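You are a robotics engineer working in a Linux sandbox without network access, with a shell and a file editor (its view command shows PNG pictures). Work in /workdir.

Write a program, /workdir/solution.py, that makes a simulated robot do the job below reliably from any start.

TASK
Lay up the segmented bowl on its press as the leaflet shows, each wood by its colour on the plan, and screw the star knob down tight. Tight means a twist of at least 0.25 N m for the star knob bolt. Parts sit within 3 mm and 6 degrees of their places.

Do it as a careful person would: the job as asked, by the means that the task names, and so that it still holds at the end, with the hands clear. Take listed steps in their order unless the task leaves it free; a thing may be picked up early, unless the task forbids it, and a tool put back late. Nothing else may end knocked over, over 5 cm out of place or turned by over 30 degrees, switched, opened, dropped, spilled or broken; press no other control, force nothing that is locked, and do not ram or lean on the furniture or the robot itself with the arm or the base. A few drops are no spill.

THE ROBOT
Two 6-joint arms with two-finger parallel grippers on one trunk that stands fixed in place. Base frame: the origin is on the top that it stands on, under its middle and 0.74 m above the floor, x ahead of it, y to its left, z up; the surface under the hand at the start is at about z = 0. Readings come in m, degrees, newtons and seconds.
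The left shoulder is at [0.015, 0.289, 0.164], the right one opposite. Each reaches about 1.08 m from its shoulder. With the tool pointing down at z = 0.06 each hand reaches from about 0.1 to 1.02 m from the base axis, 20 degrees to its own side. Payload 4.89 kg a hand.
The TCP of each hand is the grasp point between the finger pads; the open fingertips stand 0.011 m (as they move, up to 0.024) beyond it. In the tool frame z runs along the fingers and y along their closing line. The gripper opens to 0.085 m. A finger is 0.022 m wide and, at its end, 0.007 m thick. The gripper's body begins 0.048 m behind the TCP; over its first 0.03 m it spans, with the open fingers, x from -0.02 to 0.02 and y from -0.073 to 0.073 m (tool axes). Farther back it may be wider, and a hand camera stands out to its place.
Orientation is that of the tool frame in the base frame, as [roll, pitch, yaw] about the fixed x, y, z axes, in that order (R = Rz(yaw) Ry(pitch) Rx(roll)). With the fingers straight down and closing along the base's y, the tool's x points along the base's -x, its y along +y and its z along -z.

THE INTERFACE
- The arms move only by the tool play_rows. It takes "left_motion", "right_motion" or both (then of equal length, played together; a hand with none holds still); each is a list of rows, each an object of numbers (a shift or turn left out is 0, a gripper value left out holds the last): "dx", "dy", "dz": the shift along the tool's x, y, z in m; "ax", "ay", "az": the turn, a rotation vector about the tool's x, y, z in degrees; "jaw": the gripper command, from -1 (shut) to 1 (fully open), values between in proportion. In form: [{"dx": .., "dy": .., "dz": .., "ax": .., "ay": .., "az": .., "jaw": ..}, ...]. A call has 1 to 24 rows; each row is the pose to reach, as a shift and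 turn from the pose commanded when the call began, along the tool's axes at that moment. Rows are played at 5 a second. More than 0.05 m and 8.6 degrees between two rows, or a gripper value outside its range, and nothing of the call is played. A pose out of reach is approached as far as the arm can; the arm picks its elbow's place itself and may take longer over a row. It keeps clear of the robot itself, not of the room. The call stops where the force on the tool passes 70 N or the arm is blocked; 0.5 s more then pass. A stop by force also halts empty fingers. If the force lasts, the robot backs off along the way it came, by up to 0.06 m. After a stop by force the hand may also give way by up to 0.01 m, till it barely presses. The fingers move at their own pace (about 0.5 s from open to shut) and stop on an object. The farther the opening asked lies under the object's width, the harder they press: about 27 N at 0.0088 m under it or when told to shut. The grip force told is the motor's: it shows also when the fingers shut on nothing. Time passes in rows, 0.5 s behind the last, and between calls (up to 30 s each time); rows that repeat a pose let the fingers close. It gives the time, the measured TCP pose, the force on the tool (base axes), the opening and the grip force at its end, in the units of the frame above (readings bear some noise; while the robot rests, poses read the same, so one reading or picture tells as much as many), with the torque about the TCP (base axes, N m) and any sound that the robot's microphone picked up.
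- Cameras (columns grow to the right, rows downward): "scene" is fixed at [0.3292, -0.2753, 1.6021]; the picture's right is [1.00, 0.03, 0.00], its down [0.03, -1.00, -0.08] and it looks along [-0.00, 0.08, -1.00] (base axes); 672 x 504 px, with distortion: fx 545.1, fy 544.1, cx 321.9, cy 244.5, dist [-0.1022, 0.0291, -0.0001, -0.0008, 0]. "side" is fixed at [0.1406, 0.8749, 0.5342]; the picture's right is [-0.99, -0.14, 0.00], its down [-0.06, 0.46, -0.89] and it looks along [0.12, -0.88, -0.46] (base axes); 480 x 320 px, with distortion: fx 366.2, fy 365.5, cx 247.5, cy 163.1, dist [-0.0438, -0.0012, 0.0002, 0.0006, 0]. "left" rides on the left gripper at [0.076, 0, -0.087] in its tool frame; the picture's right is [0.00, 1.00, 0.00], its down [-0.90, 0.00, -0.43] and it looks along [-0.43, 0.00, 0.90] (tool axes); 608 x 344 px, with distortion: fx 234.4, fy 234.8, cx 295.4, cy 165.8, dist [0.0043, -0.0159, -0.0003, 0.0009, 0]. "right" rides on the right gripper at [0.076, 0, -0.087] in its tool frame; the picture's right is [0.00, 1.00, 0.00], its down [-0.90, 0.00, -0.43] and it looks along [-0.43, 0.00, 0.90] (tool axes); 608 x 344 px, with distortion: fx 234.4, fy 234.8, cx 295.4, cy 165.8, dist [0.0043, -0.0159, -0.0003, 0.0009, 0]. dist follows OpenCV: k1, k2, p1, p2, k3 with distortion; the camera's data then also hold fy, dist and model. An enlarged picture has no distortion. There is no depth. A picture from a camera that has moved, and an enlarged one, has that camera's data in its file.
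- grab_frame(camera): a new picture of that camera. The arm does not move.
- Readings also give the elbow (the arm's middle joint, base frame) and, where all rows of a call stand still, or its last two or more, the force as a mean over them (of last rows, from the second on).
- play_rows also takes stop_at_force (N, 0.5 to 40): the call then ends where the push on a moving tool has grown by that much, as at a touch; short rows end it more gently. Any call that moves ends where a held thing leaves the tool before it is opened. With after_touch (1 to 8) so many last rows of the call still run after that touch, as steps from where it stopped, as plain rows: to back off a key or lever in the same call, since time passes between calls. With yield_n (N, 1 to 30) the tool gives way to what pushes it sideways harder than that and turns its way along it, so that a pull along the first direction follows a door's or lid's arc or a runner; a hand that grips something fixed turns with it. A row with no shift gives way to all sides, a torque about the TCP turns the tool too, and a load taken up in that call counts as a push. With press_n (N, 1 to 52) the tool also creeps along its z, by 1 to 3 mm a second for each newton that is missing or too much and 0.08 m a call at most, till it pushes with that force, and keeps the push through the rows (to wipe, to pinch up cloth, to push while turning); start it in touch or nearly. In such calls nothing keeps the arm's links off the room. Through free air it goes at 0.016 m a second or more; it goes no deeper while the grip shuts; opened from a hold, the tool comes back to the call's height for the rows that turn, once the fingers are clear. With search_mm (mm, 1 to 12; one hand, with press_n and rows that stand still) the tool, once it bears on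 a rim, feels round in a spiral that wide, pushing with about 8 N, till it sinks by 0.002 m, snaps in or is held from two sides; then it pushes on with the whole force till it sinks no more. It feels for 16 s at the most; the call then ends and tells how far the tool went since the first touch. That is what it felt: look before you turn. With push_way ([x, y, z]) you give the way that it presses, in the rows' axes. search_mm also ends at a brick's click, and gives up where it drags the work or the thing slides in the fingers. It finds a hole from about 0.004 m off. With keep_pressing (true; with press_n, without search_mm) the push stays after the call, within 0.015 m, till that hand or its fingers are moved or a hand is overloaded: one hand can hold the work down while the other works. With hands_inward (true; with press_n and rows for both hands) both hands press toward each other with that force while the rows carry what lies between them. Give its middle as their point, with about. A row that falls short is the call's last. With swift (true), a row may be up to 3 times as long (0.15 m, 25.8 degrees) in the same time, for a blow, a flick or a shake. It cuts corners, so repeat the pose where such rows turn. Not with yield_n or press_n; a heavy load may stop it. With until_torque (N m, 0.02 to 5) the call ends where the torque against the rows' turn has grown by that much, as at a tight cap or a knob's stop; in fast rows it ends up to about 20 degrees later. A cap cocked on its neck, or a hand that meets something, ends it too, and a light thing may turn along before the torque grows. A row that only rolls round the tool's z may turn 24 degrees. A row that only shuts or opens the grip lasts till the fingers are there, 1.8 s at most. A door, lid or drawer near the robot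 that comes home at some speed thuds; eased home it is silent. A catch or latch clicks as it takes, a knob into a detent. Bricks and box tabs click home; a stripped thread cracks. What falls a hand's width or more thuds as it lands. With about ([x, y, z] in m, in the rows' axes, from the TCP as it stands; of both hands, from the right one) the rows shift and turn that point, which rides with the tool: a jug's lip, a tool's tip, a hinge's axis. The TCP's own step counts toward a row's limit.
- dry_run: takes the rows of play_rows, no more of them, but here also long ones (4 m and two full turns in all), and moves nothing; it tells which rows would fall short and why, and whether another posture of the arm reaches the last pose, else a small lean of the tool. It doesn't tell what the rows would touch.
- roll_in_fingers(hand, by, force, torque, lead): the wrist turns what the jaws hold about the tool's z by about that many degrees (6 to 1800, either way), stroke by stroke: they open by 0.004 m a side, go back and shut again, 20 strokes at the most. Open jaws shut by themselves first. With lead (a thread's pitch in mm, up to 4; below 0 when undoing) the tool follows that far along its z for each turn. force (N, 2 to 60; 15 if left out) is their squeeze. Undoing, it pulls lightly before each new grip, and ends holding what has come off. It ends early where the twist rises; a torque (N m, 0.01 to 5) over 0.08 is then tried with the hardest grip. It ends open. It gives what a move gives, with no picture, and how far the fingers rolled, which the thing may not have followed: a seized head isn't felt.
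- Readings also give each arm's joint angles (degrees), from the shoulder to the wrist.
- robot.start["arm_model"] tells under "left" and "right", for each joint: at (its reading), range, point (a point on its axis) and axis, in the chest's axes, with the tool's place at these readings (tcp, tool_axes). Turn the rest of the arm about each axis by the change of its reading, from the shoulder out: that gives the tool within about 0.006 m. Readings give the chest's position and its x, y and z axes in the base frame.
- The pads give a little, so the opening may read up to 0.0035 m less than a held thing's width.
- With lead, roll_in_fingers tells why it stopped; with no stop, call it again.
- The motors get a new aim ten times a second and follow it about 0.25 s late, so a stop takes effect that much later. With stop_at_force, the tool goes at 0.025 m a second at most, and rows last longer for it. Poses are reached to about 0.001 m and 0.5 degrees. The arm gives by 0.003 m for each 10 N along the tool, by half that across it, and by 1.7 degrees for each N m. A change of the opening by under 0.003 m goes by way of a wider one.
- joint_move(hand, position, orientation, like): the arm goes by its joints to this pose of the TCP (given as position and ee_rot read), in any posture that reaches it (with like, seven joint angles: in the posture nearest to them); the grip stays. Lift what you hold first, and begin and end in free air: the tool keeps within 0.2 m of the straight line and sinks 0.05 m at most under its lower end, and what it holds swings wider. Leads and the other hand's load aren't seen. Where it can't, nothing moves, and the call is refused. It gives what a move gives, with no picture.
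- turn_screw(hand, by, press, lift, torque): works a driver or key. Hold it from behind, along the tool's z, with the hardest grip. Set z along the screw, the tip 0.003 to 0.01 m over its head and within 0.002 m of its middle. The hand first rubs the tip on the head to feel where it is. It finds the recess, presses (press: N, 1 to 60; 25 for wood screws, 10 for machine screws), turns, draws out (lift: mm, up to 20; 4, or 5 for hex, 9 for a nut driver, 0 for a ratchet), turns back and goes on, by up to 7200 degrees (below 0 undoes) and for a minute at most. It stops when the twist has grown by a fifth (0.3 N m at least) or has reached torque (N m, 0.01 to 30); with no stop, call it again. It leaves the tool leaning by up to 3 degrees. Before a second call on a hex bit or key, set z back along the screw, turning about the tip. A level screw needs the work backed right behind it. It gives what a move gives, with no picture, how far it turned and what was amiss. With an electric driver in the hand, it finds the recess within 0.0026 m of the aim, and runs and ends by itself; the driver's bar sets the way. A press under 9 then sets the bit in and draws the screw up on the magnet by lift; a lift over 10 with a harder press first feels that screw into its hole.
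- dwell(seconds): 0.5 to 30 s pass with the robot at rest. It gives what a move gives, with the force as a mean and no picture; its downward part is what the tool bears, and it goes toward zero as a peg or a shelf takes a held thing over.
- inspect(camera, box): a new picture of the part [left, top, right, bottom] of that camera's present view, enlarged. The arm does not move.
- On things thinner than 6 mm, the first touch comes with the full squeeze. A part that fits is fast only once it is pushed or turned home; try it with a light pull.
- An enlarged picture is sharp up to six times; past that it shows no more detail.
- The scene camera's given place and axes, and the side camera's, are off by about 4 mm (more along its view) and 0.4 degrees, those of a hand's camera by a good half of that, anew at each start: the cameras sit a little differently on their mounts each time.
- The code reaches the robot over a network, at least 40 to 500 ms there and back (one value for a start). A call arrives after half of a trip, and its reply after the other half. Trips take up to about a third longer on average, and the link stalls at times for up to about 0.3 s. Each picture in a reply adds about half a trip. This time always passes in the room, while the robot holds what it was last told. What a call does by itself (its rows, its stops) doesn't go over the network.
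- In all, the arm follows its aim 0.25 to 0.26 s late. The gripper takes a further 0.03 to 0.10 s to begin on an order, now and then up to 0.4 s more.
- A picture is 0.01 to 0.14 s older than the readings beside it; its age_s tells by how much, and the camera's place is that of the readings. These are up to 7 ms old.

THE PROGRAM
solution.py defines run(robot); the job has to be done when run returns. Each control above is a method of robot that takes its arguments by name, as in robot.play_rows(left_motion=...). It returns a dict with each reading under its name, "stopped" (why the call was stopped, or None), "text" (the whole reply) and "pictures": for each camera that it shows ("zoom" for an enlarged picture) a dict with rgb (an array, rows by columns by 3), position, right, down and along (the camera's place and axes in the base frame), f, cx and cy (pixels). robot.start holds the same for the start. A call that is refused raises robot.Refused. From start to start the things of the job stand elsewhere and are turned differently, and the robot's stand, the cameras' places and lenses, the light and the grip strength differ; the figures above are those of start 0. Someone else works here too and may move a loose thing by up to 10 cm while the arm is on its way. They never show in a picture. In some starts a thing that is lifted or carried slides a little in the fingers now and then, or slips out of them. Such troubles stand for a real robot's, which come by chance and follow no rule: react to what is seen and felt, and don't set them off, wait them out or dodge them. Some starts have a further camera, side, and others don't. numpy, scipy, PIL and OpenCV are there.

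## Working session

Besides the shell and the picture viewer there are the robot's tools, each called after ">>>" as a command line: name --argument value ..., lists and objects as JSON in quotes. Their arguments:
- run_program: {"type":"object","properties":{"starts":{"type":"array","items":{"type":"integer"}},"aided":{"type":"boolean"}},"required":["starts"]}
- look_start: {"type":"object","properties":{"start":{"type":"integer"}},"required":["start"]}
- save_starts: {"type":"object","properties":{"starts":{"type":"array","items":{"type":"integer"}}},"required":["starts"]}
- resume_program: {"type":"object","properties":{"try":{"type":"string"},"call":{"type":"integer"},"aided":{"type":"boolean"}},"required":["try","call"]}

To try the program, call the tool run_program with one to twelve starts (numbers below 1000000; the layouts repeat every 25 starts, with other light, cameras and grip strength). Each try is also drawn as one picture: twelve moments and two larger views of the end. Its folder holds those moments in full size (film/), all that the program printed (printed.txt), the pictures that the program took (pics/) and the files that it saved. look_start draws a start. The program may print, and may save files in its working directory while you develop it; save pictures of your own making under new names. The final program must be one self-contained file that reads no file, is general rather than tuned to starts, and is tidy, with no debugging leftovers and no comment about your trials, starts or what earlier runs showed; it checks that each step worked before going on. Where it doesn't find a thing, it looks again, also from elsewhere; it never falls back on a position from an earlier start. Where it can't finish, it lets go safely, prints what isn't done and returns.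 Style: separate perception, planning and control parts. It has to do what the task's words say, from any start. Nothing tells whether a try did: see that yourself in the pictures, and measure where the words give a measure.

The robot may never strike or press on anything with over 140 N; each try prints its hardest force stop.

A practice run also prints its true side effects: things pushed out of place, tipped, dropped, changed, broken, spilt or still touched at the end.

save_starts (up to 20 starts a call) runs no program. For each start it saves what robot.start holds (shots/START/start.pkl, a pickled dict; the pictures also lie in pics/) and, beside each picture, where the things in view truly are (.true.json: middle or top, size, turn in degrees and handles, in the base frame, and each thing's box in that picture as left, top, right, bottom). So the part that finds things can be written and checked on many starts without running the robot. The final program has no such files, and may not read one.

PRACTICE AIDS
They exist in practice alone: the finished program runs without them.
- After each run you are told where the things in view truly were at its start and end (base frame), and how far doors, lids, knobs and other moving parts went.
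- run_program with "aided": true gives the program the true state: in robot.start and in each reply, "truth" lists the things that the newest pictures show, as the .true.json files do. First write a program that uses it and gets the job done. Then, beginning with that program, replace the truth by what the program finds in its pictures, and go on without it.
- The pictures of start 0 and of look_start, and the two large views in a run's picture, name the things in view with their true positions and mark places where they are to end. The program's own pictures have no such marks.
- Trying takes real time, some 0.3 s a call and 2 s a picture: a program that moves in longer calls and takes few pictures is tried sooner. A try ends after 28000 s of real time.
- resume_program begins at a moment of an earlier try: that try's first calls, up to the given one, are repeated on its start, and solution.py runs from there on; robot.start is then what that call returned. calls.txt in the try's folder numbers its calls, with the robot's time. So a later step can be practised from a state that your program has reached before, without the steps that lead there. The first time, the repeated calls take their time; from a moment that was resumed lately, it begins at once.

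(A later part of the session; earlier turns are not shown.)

View /workdir/dev/grain.png

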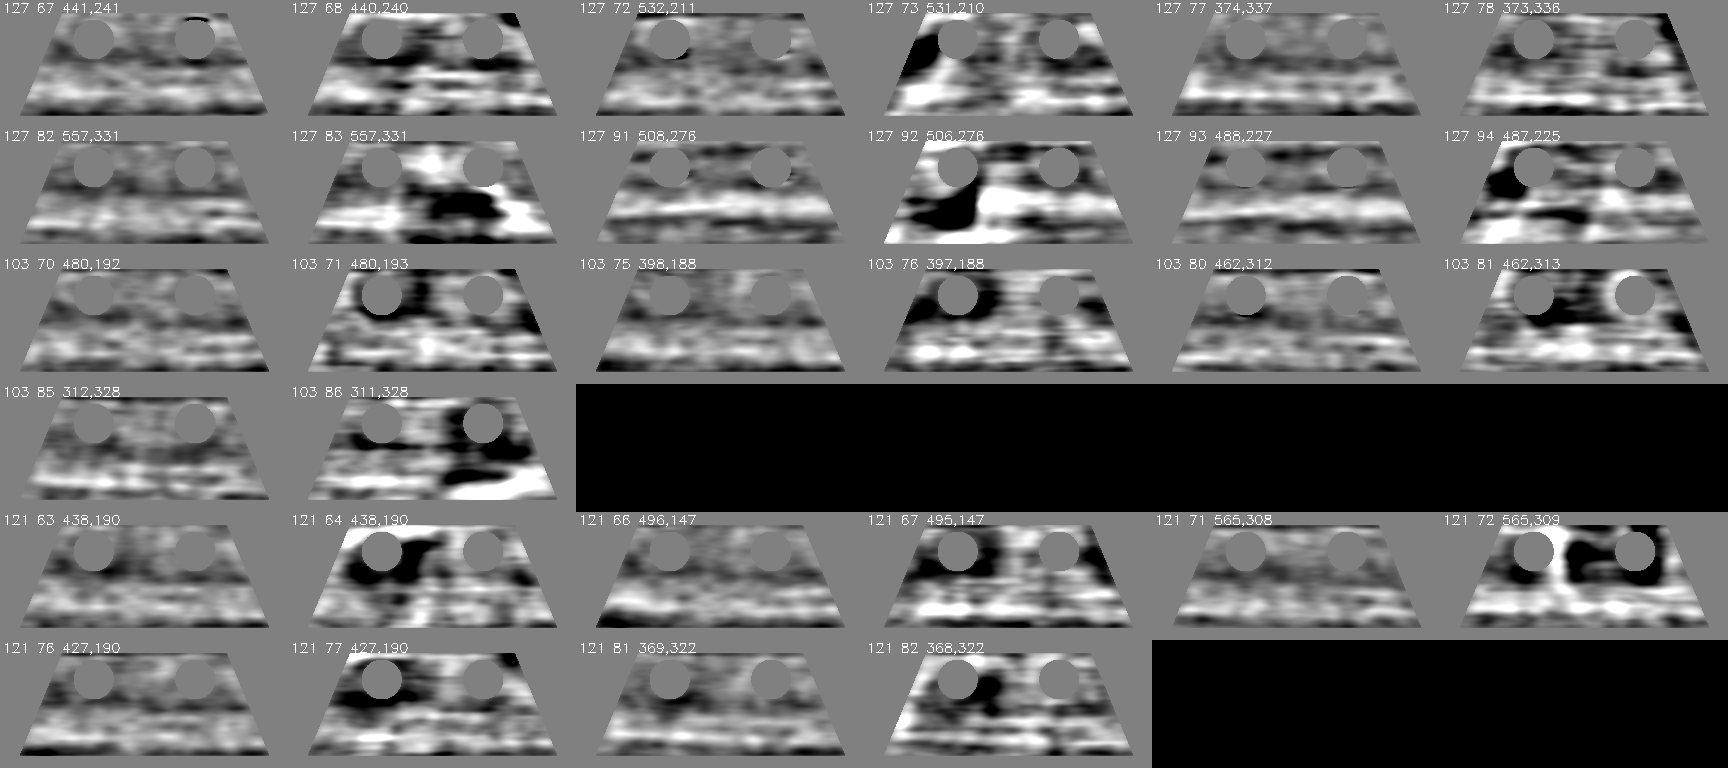

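>>> run_program --starts '[200,201,203,204,205,211,217,218,219,220,221,222]'

```text
start 200: the program ran to its end; ended at 1589 s after 897 calls; force stops 0; side effects: none; picture: runs/034_start200/film.png
truly, at the start (base frame, m): short cream segment middle [0.178, -0.009, 0.016], turned 112.0 degrees; short brown segment middle [0.255, 0.13, 0.016], turned -74.0 degrees; short cream segment middle [0.098, 0.287, 0.016], turned 166.0 degrees; short brown segment middle [0.324, 0.161, 0.016], turned -68.0 degrees; short cream segment middle [0.139, 0.142, 0.016], turned -157.0 degrees; short brown segment middle [0.35, 0.021, 0.016], turned -90.0 degrees; short cream segment middle [0.282, 0.047, 0.016], turned -65.0 degrees; short brown segment middle [0.326, 0.38, 0.016], turned 97.0 degrees; long red segment middle [0.426, 0.053, 0.016], turned -95.0 degrees; long cream segment middle [0.545, 0.101, 0.011], turned -70.0 degrees; long red segment middle [0.421, 0.236, 0.016], turned -90.0 degrees; long cream segment middle [0.327, 0.247, 0.011], turned -116.0 degrees; long red segment middle [0.555, -0.062, 0.016], turned -82.0 degrees; long cream segment middle [0.47, 0.147, 0.011], turned -91.0 degrees; long red segment middle [0.497, 0.008, 0.016], turned -77.0 degrees; long cream segment middle [0.54, 0.236, 0.011], turned -44.0 degrees
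truly, at the end (base frame, m): short cream segment middle [0.322, -0.15, 0.047], turned 90.0 degrees; short brown segment middle [0.421, -0.109, 0.047], turned -45.0 degrees; short cream segment middle [0.38, -0.092, 0.047], turned 1.0 degrees; short brown segment middle [0.339, -0.191, 0.048], turned 135.0 degrees; short cream segment middle [0.38, -0.208, 0.048], turned 179.0 degrees; short brown segment middle [0.421, -0.191, 0.047], turned -135.0 degrees; short cream segment middle [0.438, -0.15, 0.047], turned -89.0 degrees; short brown segment middle [0.339, -0.109, 0.047], turned 44.0 degrees; long red segment middle [0.315, -0.123, 0.069], turned 67.0 degrees; long cream segment middle [0.444, -0.123, 0.065], turned -67.0 degrees; long red segment middle [0.353, -0.214, 0.069], turned 158.0 degrees; long cream segment middle [0.315, -0.177, 0.065], turned 112.0 degrees; long red segment middle [0.444, -0.177, 0.069], turned -112.0 degrees; long cream segment middle [0.407, -0.215, 0.065], turned -157.0 degrees; long red segment middle [0.407, -0.085, 0.069], turned -22.0 degrees; long cream segment middle [0.353, -0.086, 0.065], turned 23.0 degrees
seated: short cream segment, 0.8 mm and 0.2 degrees from its place
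seated: short cream segment, 0.9 mm and 0.1 degrees from its place
seated: short cream segment, 0.6 mm and 0.3 degrees from its place
seated: short cream segment, 1.0 mm and 0.5 degrees from its place
seated: short brown segment, 0.2 mm and 0.4 degrees from its place
seated: short brown segment, 0.5 mm and 0.3 degrees from its place
seated: short brown segment, 0.2 mm and 0.2 degrees from its place
seated: short brown segment, 0.5 mm and 0.5 degrees from its place
trouble: the right arm stopped on its way: stopped in row 1 (right hand): the held thing left the tool; the commanded pose is now the measured one
seated: long red segment, 1.0 mm and 0.1 degrees from its place
trouble: the left arm stopped on its way: stopped in row 8 (left hand): the held thing left the tool; the commanded pose is now the measured one
seated: long red segment, 1.7 mm and 0.3 degrees from its place
trouble: the right arm stopped on its way: stopped in row 3 (right hand): the held thing left the tool; the commanded pose is now the measured one
trouble: the long red segment is not where it was
seated: long red segment, 0.6 mm and 0.2 degrees from its place
seated: long red segment, 0.9 mm and 0.3 degrees from its place
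seated: long cream segment, 0.8 mm and 0.4 degrees from its place
seated: long cream segment, 0.5 mm and 0.4 degrees from its place
seated: long cream segment, 0.9 mm and 0.4 degrees from its place
seated: long cream segment, 0.5 mm and 0.3 degrees from its place
seated: rim ring, 0.8 mm and 0.2 degrees from its place
seated: pressure plate, 0.5 mm and 0.1 degrees from its place
seated: washer, 1.4 mm and 0.2 degrees from its place
tightened: star knob, by 1892 degrees to a twist of 0.58 N m
done: the bowl is laid up and the star knob is tight

start 201: the program ran to its end; ended at 1049 s after 595 calls; force stops 0; side effects: none; picture: runs/034_start201/film.png
truly, at the start (base frame, m): short cream segment middle [0.151, 0.143, 0.016], turned 15.0 degrees; short brown segment middle [0.298, 0.236, 0.016], turned -114.0 degrees; short cream segment middle [0.204, 0.392, 0.016], turned 110.0 degrees; short brown segment middle [0.366, 0.254, 0.016], turned -77.0 degrees; short cream segment middle [0.217, 0.217, 0.016], turned -117.0 degrees; short brown segment middle [0.367, 0.145, 0.016], turned -89.0 degrees; short cream segment middle [0.311, 0.141, 0.016], turned 64.0 degrees; short brown segment middle [0.277, 0.355, 0.016], turned 147.0 degrees; long red segment middle [0.426, 0.151, 0.016], turned -116.0 degrees; long cream segment middle [0.531, 0.257, 0.011], turned -92.0 degrees; long red segment middle [0.384, 0.343, 0.016], turned -115.0 degrees; long cream segment middle [0.373, 0.442, 0.011], turned 6.0 degrees; long red segment middle [0.559, 0.077, 0.016], turned -77.0 degrees; long cream segment middle [0.444, 0.245, 0.011], turned -88.0 degrees; long red segment middle [0.495, 0.149, 0.016], turned -92.0 degrees; long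 cream segment middle [0.488, 0.428, 0.011], turned -24.0 degrees
truly, at the end (base frame, m): short cream segment middle [0.38, 0.008, 0.048], turned 0.0 degrees; short brown segment middle [0.421, -0.091, 0.047], turned -135.0 degrees; short cream segment middle [0.38, -0.108, 0.047], turned 179.0 degrees; short brown segment middle [0.421, -0.009, 0.047], turned -44.0 degrees; short cream segment middle [0.438, -0.05, 0.047], turned -89.0 degrees; short brown segment middle [0.339, -0.009, 0.048], turned 45.0 degrees; short cream segment middle [0.322, -0.05, 0.048], turned 90.0 degrees; short brown segment middle [0.339, -0.091, 0.048], turned 135.0 degrees; long red segment middle [0.353, -0.115, 0.069], turned 157.0 degrees; long cream segment middle [0.407, -0.115, 0.065], turned -157.0 degrees; long red segment middle [0.315, -0.023, 0.069], turned 68.0 degrees; long cream segment middle [0.316, -0.077, 0.065], turned 113.0 degrees; long red segment middle [0.406, 0.014, 0.069], turned -22.0 degrees; long cream segment middle [0.445, -0.022, 0.065], turned -67.0 degrees; long red segment middle [0.445, -0.077, 0.069], turned -112.0 degrees; long cream segment middle [0.352, 0.015, 0.065], turned 22.0 degrees
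seated: short cream segment, 0.7 mm and 0.3 degrees from its place
seated: short cream segment, 0.6 mm and 0.8 degrees from its place
seated: short cream segment, 0.6 mm and 0.2 degrees from its place
seated: short cream segment, 0.6 mm and 0.3 degrees from its place
seated: short brown segment, 0.7 mm and 0.2 degrees from its place
seated: short brown segment, 0.5 mm and 0.2 degrees from its place
seated: short brown segment, 0.7 mm and 0.4 degrees from its place
seated: short brown segment, 0.7 mm and 0.2 degrees from its place
seated: long red segment, 0.3 mm and 0.5 degrees from its place
seated: long red segment, 1.0 mm and 0.3 degrees from its place
seated: long red segment, 0.6 mm and 0.1 degrees from its place
seated: long red segment, 0.5 mm and 0.4 degrees from its place
seated: long cream segment, 0.7 mm and 0.5 degrees from its place
seated: long cream segment, 0.2 mm and 0.4 degrees from its place
seated: long cream segment, 0.8 mm and 0.4 degrees from its place
seated: long cream segment, 0.5 mm and 0.2 degrees from its place
seated: rim ring, 0.6 mm and 0.4 degrees from its place
seated: pressure plate, 0.2 mm and 0.1 degrees from its place
seated: washer, 0.8 mm and 0.1 degrees from its place
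tightened: star knob, by 1899 degrees to a twist of 0.52 N m
done: the bowl is laid up and the star knob is tight

start 203: the program ran to its end; ended at 990 s after 604 calls; force stops 0; side effects: none; picture: runs/034_start203/film.png
truly, at the start (base frame, m): short cream segment middle [0.188, 0.077, 0.016], turned 67.0 degrees; short brown segment middle [0.22, 0.175, 0.016], turned -32.0 degrees; short cream segment middle [0.007, 0.262, 0.016], turned -4.0 degrees; short brown segment middle [0.266, 0.08, 0.016], turned -75.0 degrees; short cream segment middle [0.111, 0.162, 0.016], turned 97.0 degrees; short brown segment middle [0.329, 0.144, 0.016], turned -100.0 degrees; short cream segment middle [0.14, -0.077, 0.016], turned 96.0 degrees; short brown segment middle [0.216, 0.255, 0.016], turned 179.0 degrees; long red segment middle [0.384, 0.097, 0.016], turned -81.0 degrees; long cream segment middle [0.48, 0.193, 0.011], turned 40.0 degrees; long red segment middle [0.382, 0.298, 0.016], turned -88.0 degrees; long cream segment middle [0.311, 0.328, 0.011], turned 112.0 degrees; long red segment middle [0.507, 0.06, 0.016], turned -135.0 degrees; long cream segment middle [0.397, 0.188, 0.011], turned -98.0 degrees; long red segment middle [0.434, 0.08, 0.016], turned -89.0 degrees; long cream segment middle [0.461, 0.313, 0.011], turned 35.0 degrees
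truly, at the end (base frame, m): short cream segment middle [0.33, -0.042, 0.047], turned 0.0 degrees; short brown segment middle [0.371, -0.059, 0.047], turned -45.0 degrees; short cream segment middle [0.388, -0.1, 0.047], turned -89.0 degrees; short brown segment middle [0.371, -0.141, 0.048], turned -135.0 degrees; short cream segment middle [0.33, -0.158, 0.048], turned 180.0 degrees; short brown segment middle [0.289, -0.059, 0.047], turned 44.0 degrees; short cream segment middle [0.272, -0.1, 0.047], turned 90.0 degrees; short brown segment middle [0.289, -0.141, 0.048], turned 134.0 degrees; long red segment middle [0.357, -0.036, 0.069], turned -22.0 degrees; long cream segment middle [0.304, -0.036, 0.065], turned 23.0 degrees; long red segment middle [0.266, -0.073, 0.069], turned 68.0 degrees; long cream segment middle [0.266, -0.127, 0.065], turned 113.0 degrees; long red segment middle [0.395, -0.127, 0.069], turned -112.0 degrees; long cream segment middle [0.395, -0.073, 0.065], turned -67.0 degrees; long red segment middle [0.303, -0.165, 0.069], turned 158.0 degrees; long cream segment middle [0.357, -0.165, 0.065], turned -157.0 degrees
seated: short cream segment, 0.7 mm and 0.3 degrees from its place
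seated: short cream segment, 0.6 mm and 0.3 degrees from its place
seated: short cream segment, 0.6 mm and 0.5 degrees from its place
seated: short cream segment, 0.3 mm and 0.3 degrees from its place
seated: short brown segment, 0.5 mm and 0.2 degrees from its place
seated: short brown segment, 0.8 mm and 0.2 degrees from its place
seated: short brown segment, 0.8 mm and 0.1 degrees from its place
seated: short brown segment, 0.6 mm and 0.3 degrees from its place
seated: long red segment, 0.6 mm and 0.3 degrees from its place
seated: long red segment, 0.8 mm and 0.3 degrees from its place
seated: long red segment, 0.8 mm and 0.3 degrees from its place
seated: long red segment, 0.9 mm and 0.4 degrees from its place
seated: long cream segment, 0.7 mm and 0.3 degrees from its place
seated: long cream segment, 0.8 mm and 0.4 degrees from its place
trouble: the right arm stopped on its way: stopped in row 1 (right hand): the held thing left the tool; the commanded pose is now the measured one
seated: long cream segment, 1.0 mm and 0.5 degrees from its place
seated: long cream segment, 0.6 mm and 0.2 degrees from its place
seated: rim ring, 0.5 mm and 0.2 degrees from its place
seated: pressure plate, 1.1 mm and 0.2 degrees from its place
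seated: washer, 1.2 mm and 0.1 degrees from its place
tightened: star knob, by 1898 degrees to a twist of 0.55 N m
done: the bowl is laid up and the star knob is tight

start 204: the program ran to its end; ended at 1012 s after 639 calls; force stops 0; side effects: none; picture: runs/034_start204/film.png
truly, at the start (base frame, m): short cream segment middle [0.122, 0.042, 0.016], turned 74.0 degrees; short brown segment middle [0.313, 0.25, 0.016], turned -93.0 degrees; short cream segment middle [0.089, 0.273, 0.016], turned 108.0 degrees; short brown segment middle [0.248, 0.225, 0.016], turned -86.0 degrees; short cream segment middle [0.165, 0.216, 0.016], turned -145.0 degrees; short brown segment middle [0.311, 0.131, 0.016], turned -133.0 degrees; short cream segment middle [0.234, 0.081, 0.016], turned -67.0 degrees; short brown segment middle [0.28, 0.363, 0.016], turned -121.0 degrees; long red segment middle [0.401, 0.147, 0.016], turned -81.0 degrees; long cream segment middle [0.533, 0.249, 0.011], turned -55.0 degrees; long red segment middle [0.434, 0.335, 0.016], turned -98.0 degrees; long cream segment middle [0.359, 0.355, 0.011], turned -100.0 degrees; long red segment middle [0.511, 0.065, 0.016], turned -157.0 degrees; long cream segment middle [0.457, 0.246, 0.011], turned -92.0 degrees; long red segment middle [0.494, 0.154, 0.016], turned -103.0 degrees; long cream segment middle [0.531, 0.379, 0.011], turned -114.0 degrees
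truly, at the end (base frame, m): short cream segment middle [0.38, 0.008, 0.048], turned 0.0 degrees; short brown segment middle [0.339, -0.091, 0.047], turned 134.0 degrees; short cream segment middle [0.322, -0.05, 0.047], turned 88.0 degrees; short brown segment middle [0.421, -0.009, 0.048], turned -46.0 degrees; short cream segment middle [0.38, -0.108, 0.048], turned 179.0 degrees; short brown segment middle [0.421, -0.091, 0.048], turned -136.0 degrees; short cream segment middle [0.438, -0.05, 0.048], turned -91.0 degrees; short brown segment middle [0.339, -0.009, 0.047], turned 45.0 degrees; long red segment middle [0.445, -0.077, 0.069], turned -112.0 degrees; long cream segment middle [0.445, -0.024, 0.065], turned -67.0 degrees; long red segment middle [0.315, -0.023, 0.069], turned 67.0 degrees; long cream segment middle [0.354, 0.015, 0.065], turned 23.0 degrees; long red segment middle [0.353, -0.114, 0.069], turned 158.0 degrees; long cream segment middle [0.406, -0.115, 0.065], turned -157.0 degrees; long red segment middle [0.407, 0.015, 0.069], turned -22.0 degrees; long cream segment middle [0.315, -0.076, 0.065], turned 112.0 degrees
seated: short cream segment, 0.7 mm and 0.2 degrees from its place
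seated: short cream segment, 0.3 mm and 0.4 degrees from its place
seated: short cream segment, 0.6 mm and 0.2 degrees from its place
seated: short cream segment, 0.7 mm and 0.2 degrees from its place
seated: short brown segment, 0.6 mm and 0.3 degrees from its place
seated: short brown segment, 0.9 mm and 0.3 degrees from its place
seated: short brown segment, 0.6 mm and 0.3 degrees from its place
seated: short brown segment, 0.6 mm and 0.2 degrees from its place
seated: long red segment, 0.7 mm and 0.2 degrees from its place
seated: long red segment, 0.9 mm and 0.3 degrees from its place
seated: long red segment, 0.7 mm and 0.3 degrees from its place
seated: long red segment, 0.9 mm and 0.5 degrees from its place
seated: long cream segment, 0.8 mm and 0.1 degrees from its place
seated: long cream segment, 0.6 mm and 0.2 degrees from its place
seated: long cream segment, 0.3 mm and 0.2 degrees from its place
seated: long cream segment, 0.8 mm and 0.2 degrees from its place
seated: rim ring, 0.4 mm and 0.3 degrees from its place
seated: pressure plate, 1.2 mm and 0.1 degrees from its place
seated: washer, 1.1 mm and 0.3 degrees from its place
tightened: star knob, by 1893 degrees to a twist of 0.52 N m
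done: the bowl is laid up and the star knob is tight

start 205: the program ran to its end; ended at 1281 s after 752 calls; force stops 0; side effects: none; picture: runs/034_start205/film.png
truly, at the start (base frame, m): short cream segment middle [0.1, 0.03, 0.016], turned 57.0 degrees; short brown segment middle [0.313, 0.259, 0.016], turned -76.0 degrees; short cream segment middle [0.086, 0.229, 0.016], turned 160.0 degrees; short brown segment middle [0.376, 0.248, 0.016], turned -91.0 degrees; short cream segment middle [0.261, 0.184, 0.016], turned 177.0 degrees; short brown segment middle [0.363, 0.16, 0.016], turned -107.0 degrees; short cream segment middle [0.262, 0.122, 0.016], turned 147.0 degrees; short brown segment middle [0.238, 0.399, 0.016], turned -123.0 degrees; long red segment middle [0.436, 0.13, 0.016], turned -99.0 degrees; long cream segment middle [0.54, 0.268, 0.011], turned 123.0 degrees; long red segment middle [0.42, 0.444, 0.016], turned 70.0 degrees; long cream segment middle [0.347, 0.368, 0.011], turned -109.0 degrees; long red segment middle [0.556, 0.151, 0.016], turned 95.0 degrees; long cream segment middle [0.441, 0.243, 0.011], turned -114.0 degrees; long red segment middle [0.577, 0.054, 0.016], turned -90.0 degrees; long cream segment middle [0.443, 0.35, 0.011], turned 92.0 degrees
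truly, at the end (base frame, m): short cream segment middle [0.438, -0.05, 0.047], turned -91.0 degrees; short brown segment middle [0.339, -0.091, 0.048], turned 134.0 degrees; short cream segment middle [0.38, 0.008, 0.047], turned 0.0 degrees; short brown segment middle [0.339, -0.009, 0.047], turned 45.0 degrees; short cream segment middle [0.38, -0.108, 0.048], turned 180.0 degrees; short brown segment middle [0.421, -0.091, 0.047], turned -135.0 degrees; short cream segment middle [0.322, -0.05, 0.048], turned 90.0 degrees; short brown segment middle [0.421, -0.009, 0.047], turned -46.0 degrees; long red segment middle [0.445, -0.077, 0.069], turned -113.0 degrees; long cream segment middle [0.315, -0.076, 0.065], turned 113.0 degrees; long red segment middle [0.353, -0.114, 0.069], turned 157.0 degrees; long cream segment middle [0.445, -0.023, 0.065], turned -67.0 degrees; long red segment middle [0.316, -0.023, 0.069], turned 67.0 degrees; long cream segment middle [0.406, -0.115, 0.065], turned -157.0 degrees; long red segment middle [0.408, 0.015, 0.069], turned -22.0 degrees; long cream segment middle [0.354, 0.014, 0.065], turned 22.0 degrees
seated: short cream segment, 1.0 mm and 0.1 degrees from its place
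seated: short cream segment, 0.8 mm and 0.2 degrees from its place
trouble: the short cream segment is not where it was
seated: short cream segment, 0.8 mm and 0.3 degrees from its place
seated: short cream segment, 0.6 mm and 0.3 degrees from its place
seated: short brown segment, 0.6 mm and 0.1 degrees from its place
trouble: the right arm stopped on its way: stopped in row 1 (right hand): the held thing left the tool; the commanded pose is now the measured one
seated: short brown segment, 1.0 mm and 0.1 degrees from its place
seated: short brown segment, 0.7 mm and 0.4 degrees from its place
seated: short brown segment, 0.6 mm and 0.6 degrees from its place
seated: long red segment, 0.8 mm and 0.1 degrees from its place
seated: long red segment, 0.8 mm and 0.5 degrees from its place
seated: long red segment, 0.8 mm and 0.1 degrees from its place
seated: long red segment, 0.8 mm and 0.4 degrees from its place
seated: long cream segment, 0.9 mm and 0.3 degrees from its place
seated: long cream segment, 0.8 mm and 0.5 degrees from its place
seated: long cream segment, 0.7 mm and 0.0 degrees from its place
seated: long cream segment, 1.3 mm and 0.3 degrees from its place
seated: rim ring, 0.8 mm and 0.2 degrees from its place
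seated: pressure plate, 1.9 mm and 0.2 degrees from its place
seated: washer, 1.1 mm and 0.1 degrees from its place
tightened: star knob, by 1901 degrees to a twist of 0.50 N m
done: the bowl is laid up and the star knob is tight

start 211: the program ran to its end; ended at 1190 s after 695 calls; force stops 0; side effects: none; picture: runs/034_start211/film.png
truly, at the start (base frame, m): short cream segment middle [0.191, 0.11, 0.016], turned -157.0 degrees; short brown segment middle [0.23, 0.27, 0.016], turned -83.0 degrees; short cream segment middle [0.266, 0.53, 0.016], turned -48.0 degrees; short brown segment middle [0.335, 0.36, 0.016], turned -77.0 degrees; short cream segment middle [0.116, 0.238, 0.016], turned 114.0 degrees; short brown segment middle [0.304, 0.237, 0.016], turned -101.0 degrees; short cream segment middle [0.191, 0.188, 0.016], turned -88.0 degrees; short brown segment middle [0.189, 0.403, 0.016], turned -124.0 degrees; long red segment middle [0.426, 0.257, 0.016], turned -94.0 degrees; long cream segment middle [0.489, 0.22, 0.011], turned -88.0 degrees; long red segment middle [0.438, 0.443, 0.016], turned -92.0 degrees; long cream segment middle [0.487, 0.347, 0.011], turned -81.0 degrees; long red segment middle [0.556, 0.079, 0.016], turned -33.0 degrees; long cream segment middle [0.429, 0.352, 0.011], turned -77.0 degrees; long red segment middle [0.553, 0.172, 0.016], turned -89.0 degrees; long cream segment middle [0.518, 0.487, 0.011], turned -124.0 degrees
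truly, at the end (base frame, m): short cream segment middle [0.38, -0.008, 0.047], turned 179.0 degrees; short brown segment middle [0.339, 0.091, 0.048], turned 44.0 degrees; short cream segment middle [0.38, 0.108, 0.048], turned 1.0 degrees; short brown segment middle [0.421, 0.091, 0.047], turned -44.0 degrees; short cream segment middle [0.322, 0.05, 0.048], turned 89.0 degrees; short brown segment middle [0.421, 0.009, 0.047], turned -135.0 degrees; short cream segment middle [0.438, 0.05, 0.047], turned -90.0 degrees; short brown segment middle [0.339, 0.009, 0.048], turned 134.0 degrees; long red segment middle [0.445, 0.023, 0.069], turned -112.0 degrees; long cream segment middle [0.445, 0.077, 0.065], turned -68.0 degrees; long red segment middle [0.316, 0.077, 0.069], turned 67.0 degrees; long cream segment middle [0.354, 0.114, 0.065], turned 22.0 degrees; long red segment middle [0.407, 0.115, 0.069], turned -22.0 degrees; long cream segment middle [0.315, 0.023, 0.065], turned 113.0 degrees; long red segment middle [0.353, -0.014, 0.069], turned 159.0 degrees; long cream segment middle [0.407, -0.015, 0.065], turned -157.0 degrees
seated: short cream segment, 0.5 mm and 0.5 degrees from its place
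seated: short cream segment, 0.5 mm and 0.2 degrees from its place
seated: short cream segment, 0.7 mm and 0.2 degrees from its place
trouble: the right arm stopped on its way: stopped in row 1 (right hand): the held thing left the tool; the commanded pose is now the measured one
seated: short cream segment, 0.7 mm and 0.2 degrees from its place
seated: short brown segment, 0.6 mm and 0.2 degrees from its place
seated: short brown segment, 0.8 mm and 0.4 degrees from its place
seated: short brown segment, 0.4 mm and 0.2 degrees from its place
seated: short brown segment, 0.5 mm and 0.2 degrees from its place
seated: long red segment, 1.0 mm and 0.4 degrees from its place
seated: long red segment, 0.8 mm and 0.2 degrees from its place
seated: long red segment, 0.8 mm and 0.4 degrees from its place
seated: long red segment, 0.9 mm and 0.4 degrees from its place
seated: long cream segment, 0.3 mm and 0.1 degrees from its place
seated: long cream segment, 0.5 mm and 0.4 degrees from its place
seated: long cream segment, 0.5 mm and 0.2 degrees from its place
seated: long cream segment, 0.6 mm and 0.2 degrees from its place
seated: rim ring, 1.3 mm and 0.3 degrees from its place
seated: pressure plate, 0.8 mm and 0.1 degrees from its place
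seated: washer, 1.7 mm and 0.1 degrees from its place
tightened: star knob, by 1908 degrees to a twist of 0.52 N m
done: the bowl is laid up and the star knob is tight

start 217: the program ran to its end; ended at 1384 s after 680 calls; force stops 0; side effects: none; picture: runs/034_start217/film.png
truly, at the start (base frame, m): short cream segment middle [0.198, 0.037, 0.016], turned -64.0 degrees; short brown segment middle [0.262, 0.173, 0.016], turned -84.0 degrees; short cream segment middle [0.166, 0.256, 0.016], turned 177.0 degrees; short brown segment middle [0.345, 0.123, 0.016], turned -112.0 degrees; short cream segment middle [0.202, 0.166, 0.016], turned -122.0 degrees; short brown segment middle [0.463, 0.021, 0.016], turned -79.0 degrees; short cream segment middle [0.271, 0.066, 0.016], turned -110.0 degrees; short brown segment middle [0.358, 0.262, 0.016], turned 64.0 degrees; long red segment middle [0.551, -0.048, 0.016], turned -101.0 degrees; long cream segment middle [0.488, 0.144, 0.011], turned -82.0 degrees; long red segment middle [0.424, 0.24, 0.016], turned -87.0 degrees; long cream segment middle [0.455, 0.372, 0.011], turned -121.0 degrees; long red segment middle [0.563, 0.151, 0.016], turned -145.0 degrees; long cream segment middle [0.418, 0.143, 0.011], turned -81.0 degrees; long red segment middle [0.541, 0.047, 0.016], turned -103.0 degrees; long cream segment middle [0.563, 0.239, 0.011], turned 50.0 degrees
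truly, at the end (base frame, m): short cream segment middle [0.38, -0.092, 0.047], turned 0.0 degrees; short brown segment middle [0.339, -0.191, 0.048], turned 134.0 degrees; short brown segment middle [0.421, -0.192, 0.047], turned -136.0 degrees; short cream segment middle [0.38, -0.208, 0.047], turned 178.0 degrees; short brown segment middle [0.421, -0.109, 0.047], turned -45.0 degrees; short cream segment middle [0.438, -0.15, 0.047], turned -92.0 degrees; short brown segment middle [0.339, -0.109, 0.048], turned 44.0 degrees; long red segment middle [0.444, -0.178, 0.069], turned -112.0 degrees; long cream segment middle [0.406, -0.216, 0.065], turned -158.0 degrees; long red segment middle [0.315, -0.123, 0.069], turned 67.0 degrees; long cream segment middle [0.315, -0.176, 0.065], turned 112.0 degrees; long red segment middle [0.353, -0.215, 0.069], turned 158.0 degrees; long cream segment middle [0.445, -0.124, 0.065], turned -68.0 degrees; long red segment middle [0.407, -0.086, 0.069], turned -22.0 degrees; long cream segment middle [0.353, -0.086, 0.065], turned 23.0 degrees; brown rim ring middle [0.38, -0.15, 0.082], turned 90.0 degrees
trouble: the short cream segment is not where it was
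seated: short cream segment, 0.8 mm and 0.2 degrees from its place
seated: short cream segment, 1.0 mm and 0.3 degrees from its place
seated: short cream segment, 0.7 mm and 0.1 degrees from its place
seated: short cream segment, 0.6 mm and 0.2 degrees from its place
seated: short brown segment, 0.9 mm and 0.2 degrees from its place
seated: short brown segment, 0.4 mm and 0.4 degrees from its place
seated: short brown segment, 1.1 mm and 0.3 degrees from its place
seated: short brown segment, 0.1 mm and 0.7 degrees from its place
seated: long red segment, 0.7 mm and 0.2 degrees from its place
seated: long red segment, 0.2 mm and 0.3 degrees from its place
seated: long red segment, 0.6 mm and 0.5 degrees from its place
seated: long red segment, 1.2 mm and 0.4 degrees from its place
seated: long cream segment, 0.9 mm and 0.2 degrees from its place
seated: long cream segment, 0.7 mm and 0.4 degrees from its place
seated: long cream segment, 0.7 mm and 0.3 degrees from its place
seated: long cream segment, 0.9 mm and 0.5 degrees from its place
seated: rim ring, 1.2 mm and 0.1 degrees from its place
seated: pressure plate, 0.5 mm and 0.2 degrees from its place
seated: washer, 1.6 mm and 0.3 degrees from its place
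tightened: star knob, by 1889 degrees to a twist of 0.54 N m
done: the bowl is laid up and the star knob is tight

start 218: the program ran to its end; ended at 1165 s after 736 calls; force stops 0; side effects: none; picture: runs/034_start218/film.png
truly, at the start (base frame, m): short cream segment middle [0.132, 0.057, 0.016], turned 167.0 degrees; short brown segment middle [0.245, 0.295, 0.016], turned 80.0 degrees; short cream segment middle [0.05, 0.287, 0.016], turned 21.0 degrees; short brown segment middle [0.317, 0.242, 0.016], turned -89.0 degrees; short cream segment middle [0.031, 0.205, 0.016], turned -64.0 degrees; short brown segment middle [0.352, 0.135, 0.016], turned -94.0 degrees; short cream segment middle [0.257, 0.117, 0.016], turned 2.0 degrees; short brown segment middle [0.306, 0.38, 0.016], turned 47.0 degrees; long red segment middle [0.424, 0.12, 0.016], turned 104.0 degrees; long cream segment middle [0.509, 0.254, 0.011], turned -139.0 degrees; long red segment middle [0.43, 0.342, 0.016], turned 82.0 degrees; long cream segment middle [0.339, 0.458, 0.011], turned -152.0 degrees; long red segment middle [0.549, 0.005, 0.016], turned 74.0 degrees; long cream segment middle [0.42, 0.225, 0.011], turned -96.0 degrees; long red segment middle [0.519, 0.168, 0.016], turned -88.0 degrees; long cream segment middle [0.523, 0.342, 0.011], turned 69.0 degrees
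truly, at the end (base frame, m): short brown segment middle [0.339, -0.009, 0.047], turned 45.0 degrees; short cream segment middle [0.38, -0.108, 0.047], turned 179.0 degrees; short brown segment middle [0.421, -0.009, 0.048], turned -45.0 degrees; short cream segment middle [0.438, -0.05, 0.047], turned -90.0 degrees; short brown segment middle [0.421, -0.091, 0.047], turned -136.0 degrees; short cream segment middle [0.38, 0.008, 0.048], turned -1.0 degrees; short brown segment middle [0.339, -0.091, 0.047], turned 135.0 degrees; long red segment middle [0.407, 0.014, 0.069], turned -23.0 degrees; long cream segment middle [0.407, -0.114, 0.065], turned -158.0 degrees; long red segment middle [0.353, -0.115, 0.069], turned 157.0 degrees; long red segment middle [0.315, -0.023, 0.069], turned 68.0 degrees; long cream segment middle [0.445, -0.024, 0.065], turned -68.0 degrees; long red segment middle [0.445, -0.077, 0.069], turned -113.0 degrees; long cream segment middle [0.353, 0.015, 0.065], turned 23.0 degrees; brown rim ring middle [0.38, -0.05, 0.082], turned 0.0 degrees; round press plate middle [0.379, -0.05, 0.099], turned -7.0 degrees
seated: short cream segment, 0.5 mm and 0.2 degrees from its place
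seated: short cream segment, 0.2 mm and 0.2 degrees from its place
seated: short cream segment, 0.6 mm and 0.2 degrees from its place
seated: short cream segment, 1.0 mm and 0.3 degrees from its place
seated: short brown segment, 0.4 mm and 0.2 degrees from its place
trouble: the short brown segment is not where it was
seated: short brown segment, 0.4 mm and 0.2 degrees from its place
seated: short brown segment, 0.3 mm and 0.1 degrees from its place
seated: short brown segment, 0.5 mm and 0.4 degrees from its place
seated: long red segment, 1.2 mm and 0.6 degrees from its place
seated: long red segment, 1.0 mm and 0.2 degrees from its place
seated: long red segment, 1.0 mm and 0.3 degrees from its place
seated: long red segment, 1.0 mm and 0.4 degrees from its place
seated: long cream segment, 0.9 mm and 0.4 degrees from its place
seated: long cream segment, 0.5 mm and 0.5 degrees from its place
seated: long cream segment, 0.8 mm and 0.4 degrees from its place
seated: long cream segment, 0.4 mm and 0.4 degrees from its place
seated: rim ring, 1.2 mm and 0.3 degrees from its place
trouble: the pressure plate is not seen in the hand
seated: pressure plate, 0.9 mm and 0.0 degrees from its place
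seated: washer, 0.7 mm and 0.1 degrees from its place
tightened: star knob, by 1900 degrees to a twist of 0.56 N m
done: the bowl is laid up and the star knob is tight

start 219: the program ran to its end; ended at 1039 s after 608 calls; force stops 0; side effects: none; picture: runs/034_start219/film.png
truly, at the start (base frame, m): short cream segment middle [0.145, 0.045, 0.016], turned -10.0 degrees; short brown segment middle [0.206, 0.233, 0.016], turned -107.0 degrees; short cream segment middle [0.216, 0.412, 0.016], turned 130.0 degrees; short brown segment middle [0.275, 0.186, 0.016], turned -122.0 degrees; short cream segment middle [0.117, 0.287, 0.016], turned -84.0 degrees; short brown segment middle [0.356, 0.145, 0.016], turned -81.0 degrees; short cream segment middle [0.267, 0.104, 0.016], turned -85.0 degrees; short brown segment middle [0.331, 0.49, 0.016], turned -32.0 degrees; long red segment middle [0.437, 0.155, 0.016], turned -93.0 degrees; long cream segment middle [0.488, 0.241, 0.011], turned -92.0 degrees; long red segment middle [0.49, 0.476, 0.016], turned -179.0 degrees; long cream segment middle [0.369, 0.364, 0.011], turned 172.0 degrees; long red segment middle [0.562, 0.191, 0.016], turned 31.0 degrees; long cream segment middle [0.425, 0.249, 0.011], turned -93.0 degrees; long red segment middle [0.531, 0.092, 0.016], turned -123.0 degrees; long cream segment middle [0.5, 0.393, 0.011], turned -82.0 degrees
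truly, at the end (base frame, m): short cream segment middle [0.38, 0.008, 0.047], turned 2.0 degrees; short brown segment middle [0.339, -0.091, 0.048], turned 134.0 degrees; short cream segment middle [0.322, -0.05, 0.048], turned 90.0 degrees; short brown segment middle [0.421, -0.091, 0.047], turned -137.0 degrees; short cream segment middle [0.38, -0.108, 0.047], turned 179.0 degrees; short brown segment middle [0.421, -0.009, 0.047], turned -45.0 degrees; short cream segment middle [0.438, -0.05, 0.047], turned -90.0 degrees; short brown segment middle [0.339, -0.009, 0.048], turned 45.0 degrees; long red segment middle [0.353, -0.115, 0.069], turned 157.0 degrees; long cream segment middle [0.406, -0.114, 0.065], turned -157.0 degrees; long red segment middle [0.315, -0.023, 0.069], turned 68.0 degrees; long cream segment middle [0.315, -0.076, 0.065], turned 113.0 degrees; long red segment middle [0.407, 0.015, 0.069], turned -23.0 degrees; long cream segment middle [0.445, -0.024, 0.065], turned -67.0 degrees; long red segment middle [0.445, -0.077, 0.069], turned -113.0 degrees; long cream segment middle [0.353, 0.014, 0.065], turned 22.0 degrees
seated: short cream segment, 0.5 mm and 0.3 degrees from its place
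seated: short cream segment, 0.8 mm and 0.2 degrees from its place
seated: short cream segment, 0.9 mm and 0.3 degrees from its place
seated: short cream segment, 0.5 mm and 0.3 degrees from its place
seated: short brown segment, 0.7 mm and 0.1 degrees from its place
seated: short brown segment, 0.3 mm and 0.1 degrees from its place
seated: short brown segment, 0.2 mm and 0.3 degrees from its place
seated: short brown segment, 0.6 mm and 0.3 degrees from its place
seated: long red segment, 0.5 mm and 0.3 degrees from its place
seated: long red segment, 0.4 mm and 0.4 degrees from its place
seated: long red segment, 0.9 mm and 0.4 degrees from its place
seated: long red segment, 0.8 mm and 0.3 degrees from its place
seated: long cream segment, 1.3 mm and 0.5 degrees from its place
seated: long cream segment, 1.0 mm and 0.1 degrees from its place
seated: long cream segment, 1.2 mm and 0.4 degrees from its place
seated: long cream segment, 0.3 mm and 0.6 degrees from its place
seated: rim ring, 0.8 mm and 0.2 degrees from its place
seated: pressure plate, 1.1 mm and 0.1 degrees from its place
seated: washer, 0.6 mm and 0.2 degrees from its place
tightened: star knob, by 1901 degrees to a twist of 0.54 N m
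done: the bowl is laid up and the star knob is tight

start 220: the program ran to its end; ended at 1284 s after 688 calls; force stops 0; side effects: none; picture: runs/034_start220/film.png
truly, at the start (base frame, m): short cream segment middle [0.181, 0.055, 0.016], turned -145.0 degrees; short brown segment middle [0.305, 0.163, 0.016], turned -89.0 degrees; short cream segment middle [0.153, 0.324, 0.016], turned -157.0 degrees; short brown segment middle [0.364, 0.126, 0.016], turned 114.0 degrees; short cream segment middle [0.237, 0.151, 0.016], turned 140.0 degrees; short brown segment middle [0.326, 0.037, 0.016], turned -100.0 degrees; short cream segment middle [0.248, 0.04, 0.016], turned -80.0 degrees; short brown segment middle [0.304, 0.288, 0.016], turned -81.0 degrees; long red segment middle [0.43, 0.038, 0.016], turned -89.0 degrees; long cream segment middle [0.541, 0.17, 0.011], turned 18.0 degrees; long red segment middle [0.429, 0.277, 0.016], turned -95.0 degrees; long cream segment middle [0.36, 0.285, 0.011], turned -83.0 degrees; long red segment middle [0.559, 0.077, 0.016], turned -76.0 degrees; long cream segment middle [0.433, 0.135, 0.011], turned -107.0 degrees; long red segment middle [0.516, -0.015, 0.016], turned -90.0 degrees; long cream segment middle [0.517, 0.259, 0.011], turned 38.0 degrees
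truly, at the end (base frame, m): short cream segment middle [0.38, -0.208, 0.048], turned -180.0 degrees; short brown segment middle [0.421, -0.109, 0.047], turned -44.0 degrees; short cream segment middle [0.38, -0.092, 0.047], turned 1.0 degrees; short brown segment middle [0.339, -0.109, 0.047], turned 46.0 degrees; short cream segment middle [0.322, -0.15, 0.047], turned 91.0 degrees; short brown segment middle [0.421, -0.191, 0.048], turned -134.0 degrees; short cream segment middle [0.438, -0.15, 0.047], turned -90.0 degrees; short brown segment middle [0.339, -0.191, 0.048], turned 135.0 degrees; long red segment middle [0.445, -0.176, 0.069], turned -112.0 degrees; long cream segment middle [0.353, -0.086, 0.065], turned 22.0 degrees; long red segment middle [0.354, -0.214, 0.069], turned 158.0 degrees; long cream segment middle [0.407, -0.214, 0.065], turned -157.0 degrees; long red segment middle [0.315, -0.123, 0.069], turned 67.0 degrees; long cream segment middle [0.445, -0.123, 0.065], turned -68.0 degrees; long red segment middle [0.407, -0.085, 0.069], turned -22.0 degrees; long cream segment middle [0.316, -0.177, 0.065], turned 113.0 degrees
seated: short cream segment, 0.4 mm and 0.2 degrees from its place
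seated: short cream segment, 0.5 mm and 0.3 degrees from its place
seated: short cream segment, 0.7 mm and 0.2 degrees from its place
seated: short cream segment, 0.3 mm and 0.5 degrees from its place
seated: short brown segment, 0.8 mm and 0.1 degrees from its place
seated: short brown segment, 0.5 mm and 0.6 degrees from its place
seated: short brown segment, 0.6 mm and 0.1 degrees from its place
seated: short brown segment, 1.0 mm and 0.5 degrees from its place
seated: long red segment, 0.6 mm and 0.2 degrees from its place
seated: long red segment, 0.5 mm and 0.4 degrees from its place
trouble: the right arm stopped on its way: stopped in row 8 (right hand): the held thing left the tool; the commanded pose is now the measured one
trouble: the left arm stopped on its way: stopped in row 2 (left hand): the held thing left the tool; the commanded pose is now the measured one
seated: long red segment, 1.0 mm and 0.5 degrees from its place
seated: long red segment, 0.2 mm and 0.4 degrees from its place
seated: long cream segment, 0.8 mm and 0.3 degrees from its place
seated: long cream segment, 1.0 mm and 0.2 degrees from its place
trouble: the right arm stopped on its way: stopped in row 12 (right hand): the held thing left the tool; the commanded pose is now the measured one
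seated: long cream segment, 0.6 mm and 0.2 degrees from its place
seated: long cream segment, 0.4 mm and 0.2 degrees from its place
seated: rim ring, 1.0 mm and 0.5 degrees from its place
seated: pressure plate, 0.7 mm and 0.1 degrees from its place
seated: washer, 1.2 mm and 0.3 degrees from its place
tightened: star knob, by 1883 degrees to a twist of 0.50 N m
done: the bowl is laid up and the star knob is tight

start 221: the program ran to its end; ended at 1080 s after 614 calls; force stops 0; side effects: none; picture: runs/034_start221/film.png
truly, at the start (base frame, m): short cream segment middle [0.168, -0.087, 0.016], turned -59.0 degrees; short brown segment middle [0.213, 0.088, 0.016], turned -91.0 degrees; short cream segment middle [0.151, 0.143, 0.016], turned -107.0 degrees; short brown segment middle [0.373, 0.21, 0.016], turned -99.0 degrees; short cream segment middle [0.225, 0.234, 0.016], turned -84.0 degrees; short brown segment middle [0.342, 0.129, 0.016], turned 43.0 degrees; short cream segment middle [0.276, 0.089, 0.016], turned -84.0 degrees; short brown segment middle [0.229, 0.324, 0.016], turned -67.0 degrees; long red segment middle [0.521, 0.074, 0.016], turned 4.0 degrees; long cream segment middle [0.495, 0.147, 0.011], turned -96.0 degrees; long red segment middle [0.434, 0.328, 0.016], turned -94.0 degrees; long cream segment middle [0.369, 0.322, 0.011], turned -64.0 degrees; long red segment middle [0.559, -0.004, 0.016], turned 73.0 degrees; long cream segment middle [0.438, 0.19, 0.011], turned -75.0 degrees; long red segment middle [0.574, 0.152, 0.016], turned -86.0 degrees; long cream segment middle [0.565, 0.309, 0.011], turned 18.0 degrees
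truly, at the end (base frame, m): short cream segment middle [0.38, -0.042, 0.048], turned 0.0 degrees; short brown segment middle [0.421, -0.059, 0.048], turned -43.0 degrees; short cream segment middle [0.38, -0.158, 0.047], turned 179.0 degrees; short brown segment middle [0.421, -0.141, 0.047], turned -136.0 degrees; short cream segment middle [0.322, -0.1, 0.047], turned 90.0 degrees; short brown segment middle [0.339, -0.059, 0.047], turned 45.0 degrees; short cream segment middle [0.438, -0.1, 0.048], turned -91.0 degrees; short brown segment middle [0.338, -0.141, 0.047], turned 135.0 degrees; long red segment middle [0.353, -0.165, 0.069], turned 158.0 degrees; long cream segment middle [0.406, -0.165, 0.065], turned -158.0 degrees; long red segment middle [0.407, -0.036, 0.069], turned -22.0 degrees; long cream segment middle [0.314, -0.127, 0.065], turned 112.0 degrees; long red segment middle [0.315, -0.073, 0.069], turned 67.0 degrees; long cream segment middle [0.445, -0.073, 0.065], turned -68.0 degrees; long red segment middle [0.445, -0.127, 0.069], turned -113.0 degrees; long cream segment middle [0.353, -0.036, 0.065], turned 23.0 degrees
seated: short cream segment, 0.8 mm and 0.3 degrees from its place
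seated: short cream segment, 0.4 mm and 0.3 degrees from its place
seated: short cream segment, 0.5 mm and 0.2 degrees from its place
seated: short cream segment, 0.2 mm and 0.4 degrees from its place
seated: short brown segment, 0.5 mm and 0.4 degrees from its place
seated: short brown segment, 0.6 mm and 0.3 degrees from its place
seated: short brown segment, 0.7 mm and 0.4 degrees from its place
seated: short brown segment, 0.5 mm and 0.2 degrees from its place
seated: long red segment, 0.7 mm and 0.3 degrees from its place
seated: long red segment, 0.7 mm and 0.4 degrees from its place
seated: long red segment, 0.6 mm and 0.4 degrees from its place
seated: long red segment, 0.8 mm and 0.3 degrees from its place
seated: long cream segment, 0.9 mm and 0.5 degrees from its place
seated: long cream segment, 0.8 mm and 0.2 degrees from its place
seated: long cream segment, 0.6 mm and 0.2 degrees from its place
seated: long cream segment, 0.7 mm and 0.2 degrees from its place
seated: rim ring, 0.8 mm and 0.3 degrees from its place
seated: pressure plate, 0.9 mm and 0.1 degrees from its place
seated: washer, 0.8 mm and 0.1 degrees from its place
tightened: star knob, by 1893 degrees to a twist of 0.55 N m
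done: the bowl is laid up and the star knob is tight

start 222: the program ran to its end; ended at 964 s after 631 calls; force stops 0; side effects: none; picture: runs/034_start222/film.png
truly, at the start (base frame, m): short cream segment middle [0.156, 0.088, 0.016], turned 177.0 degrees; short brown segment middle [0.311, 0.148, 0.016], turned -86.0 degrees; short cream segment middle [0.155, 0.274, 0.016], turned -72.0 degrees; short brown segment middle [0.243, 0.041, 0.016], turned -111.0 degrees; short cream segment middle [0.254, 0.129, 0.016], turned -78.0 degrees; short brown segment middle [0.37, 0.028, 0.016], turned -103.0 degrees; short cream segment middle [0.307, 0.07, 0.016], turned -86.0 degrees; short brown segment middle [0.287, 0.356, 0.016], turned -68.0 degrees; long red segment middle [0.517, -0.056, 0.016], turned -77.0 degrees; long cream segment middle [0.488, 0.103, 0.011], turned -89.0 degrees; long red segment middle [0.463, 0.291, 0.016], turned -80.0 degrees; long cream segment middle [0.38, 0.26, 0.011], turned 83.0 degrees; long red segment middle [0.558, 0.13, 0.016], turned -32.0 degrees; long cream segment middle [0.419, 0.139, 0.011], turned -87.0 degrees; long red segment middle [0.43, 0.037, 0.016], turned -79.0 degrees; long cream segment middle [0.569, 0.323, 0.011], turned -30.0 degrees
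truly, at the end (base frame, m): short cream segment middle [0.38, -0.208, 0.047], turned -180.0 degrees; short brown segment middle [0.339, -0.11, 0.047], turned 45.0 degrees; short cream segment middle [0.322, -0.15, 0.047], turned 91.0 degrees; short brown segment middle [0.421, -0.109, 0.048], turned -44.0 degrees; short cream segment middle [0.438, -0.15, 0.048], turned -90.0 degrees; short brown segment middle [0.421, -0.192, 0.047], turned -136.0 degrees; short cream segment middle [0.38, -0.092, 0.048], turned 1.0 degrees; short brown segment middle [0.339, -0.191, 0.047], turned 135.0 degrees; long red segment middle [0.315, -0.124, 0.069], turned 68.0 degrees; long cream segment middle [0.445, -0.123, 0.065], turned -67.0 degrees; long red segment middle [0.353, -0.215, 0.069], turned 158.0 degrees; long cream segment middle [0.353, -0.086, 0.065], turned 23.0 degrees; long red segment middle [0.406, -0.085, 0.069], turned -22.0 degrees; long cream segment middle [0.407, -0.215, 0.065], turned -158.0 degrees; long red segment middle [0.445, -0.177, 0.069], turned -112.0 degrees; long cream segment middle [0.316, -0.178, 0.065], turned 112.0 degrees
seated: short cream segment, 0.6 mm and 0.2 degrees from its place
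seated: short cream segment, 0.5 mm and 0.3 degrees from its place
seated: short cream segment, 0.5 mm and 0.1 degrees from its place
seated: short cream segment, 0.9 mm and 0.2 degrees from its place
seated: short brown segment, 0.4 mm and 0.2 degrees from its place
seated: short brown segment, 0.4 mm and 0.2 degrees from its place
seated: short brown segment, 0.2 mm and 0.4 degrees from its place
seated: short brown segment, 1.2 mm and 0.3 degrees from its place
seated: long red segment, 0.7 mm and 0.3 degrees from its place
seated: long red segment, 0.5 mm and 0.5 degrees from its place
seated: long red segment, 0.9 mm and 0.4 degrees from its place
seated: long red segment, 0.9 mm and 0.3 degrees from its place
seated: long cream segment, 0.8 mm and 0.2 degrees from its place
seated: long cream segment, 0.6 mm and 0.1 degrees from its place
seated: long cream segment, 1.0 mm and 0.4 degrees from its place
seated: long cream segment, 0.6 mm and 0.5 degrees from its place
seated: rim ring, 0.5 mm and 0.3 degrees from its place
seated: pressure plate, 1.5 mm and 0.2 degrees from its place
seated: washer, 0.7 mm and 0.3 degrees from its place
tightened: star knob, by 1887 degrees to a twist of 0.50 N m
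done: the bowl is laid up and the star knob is tight
```

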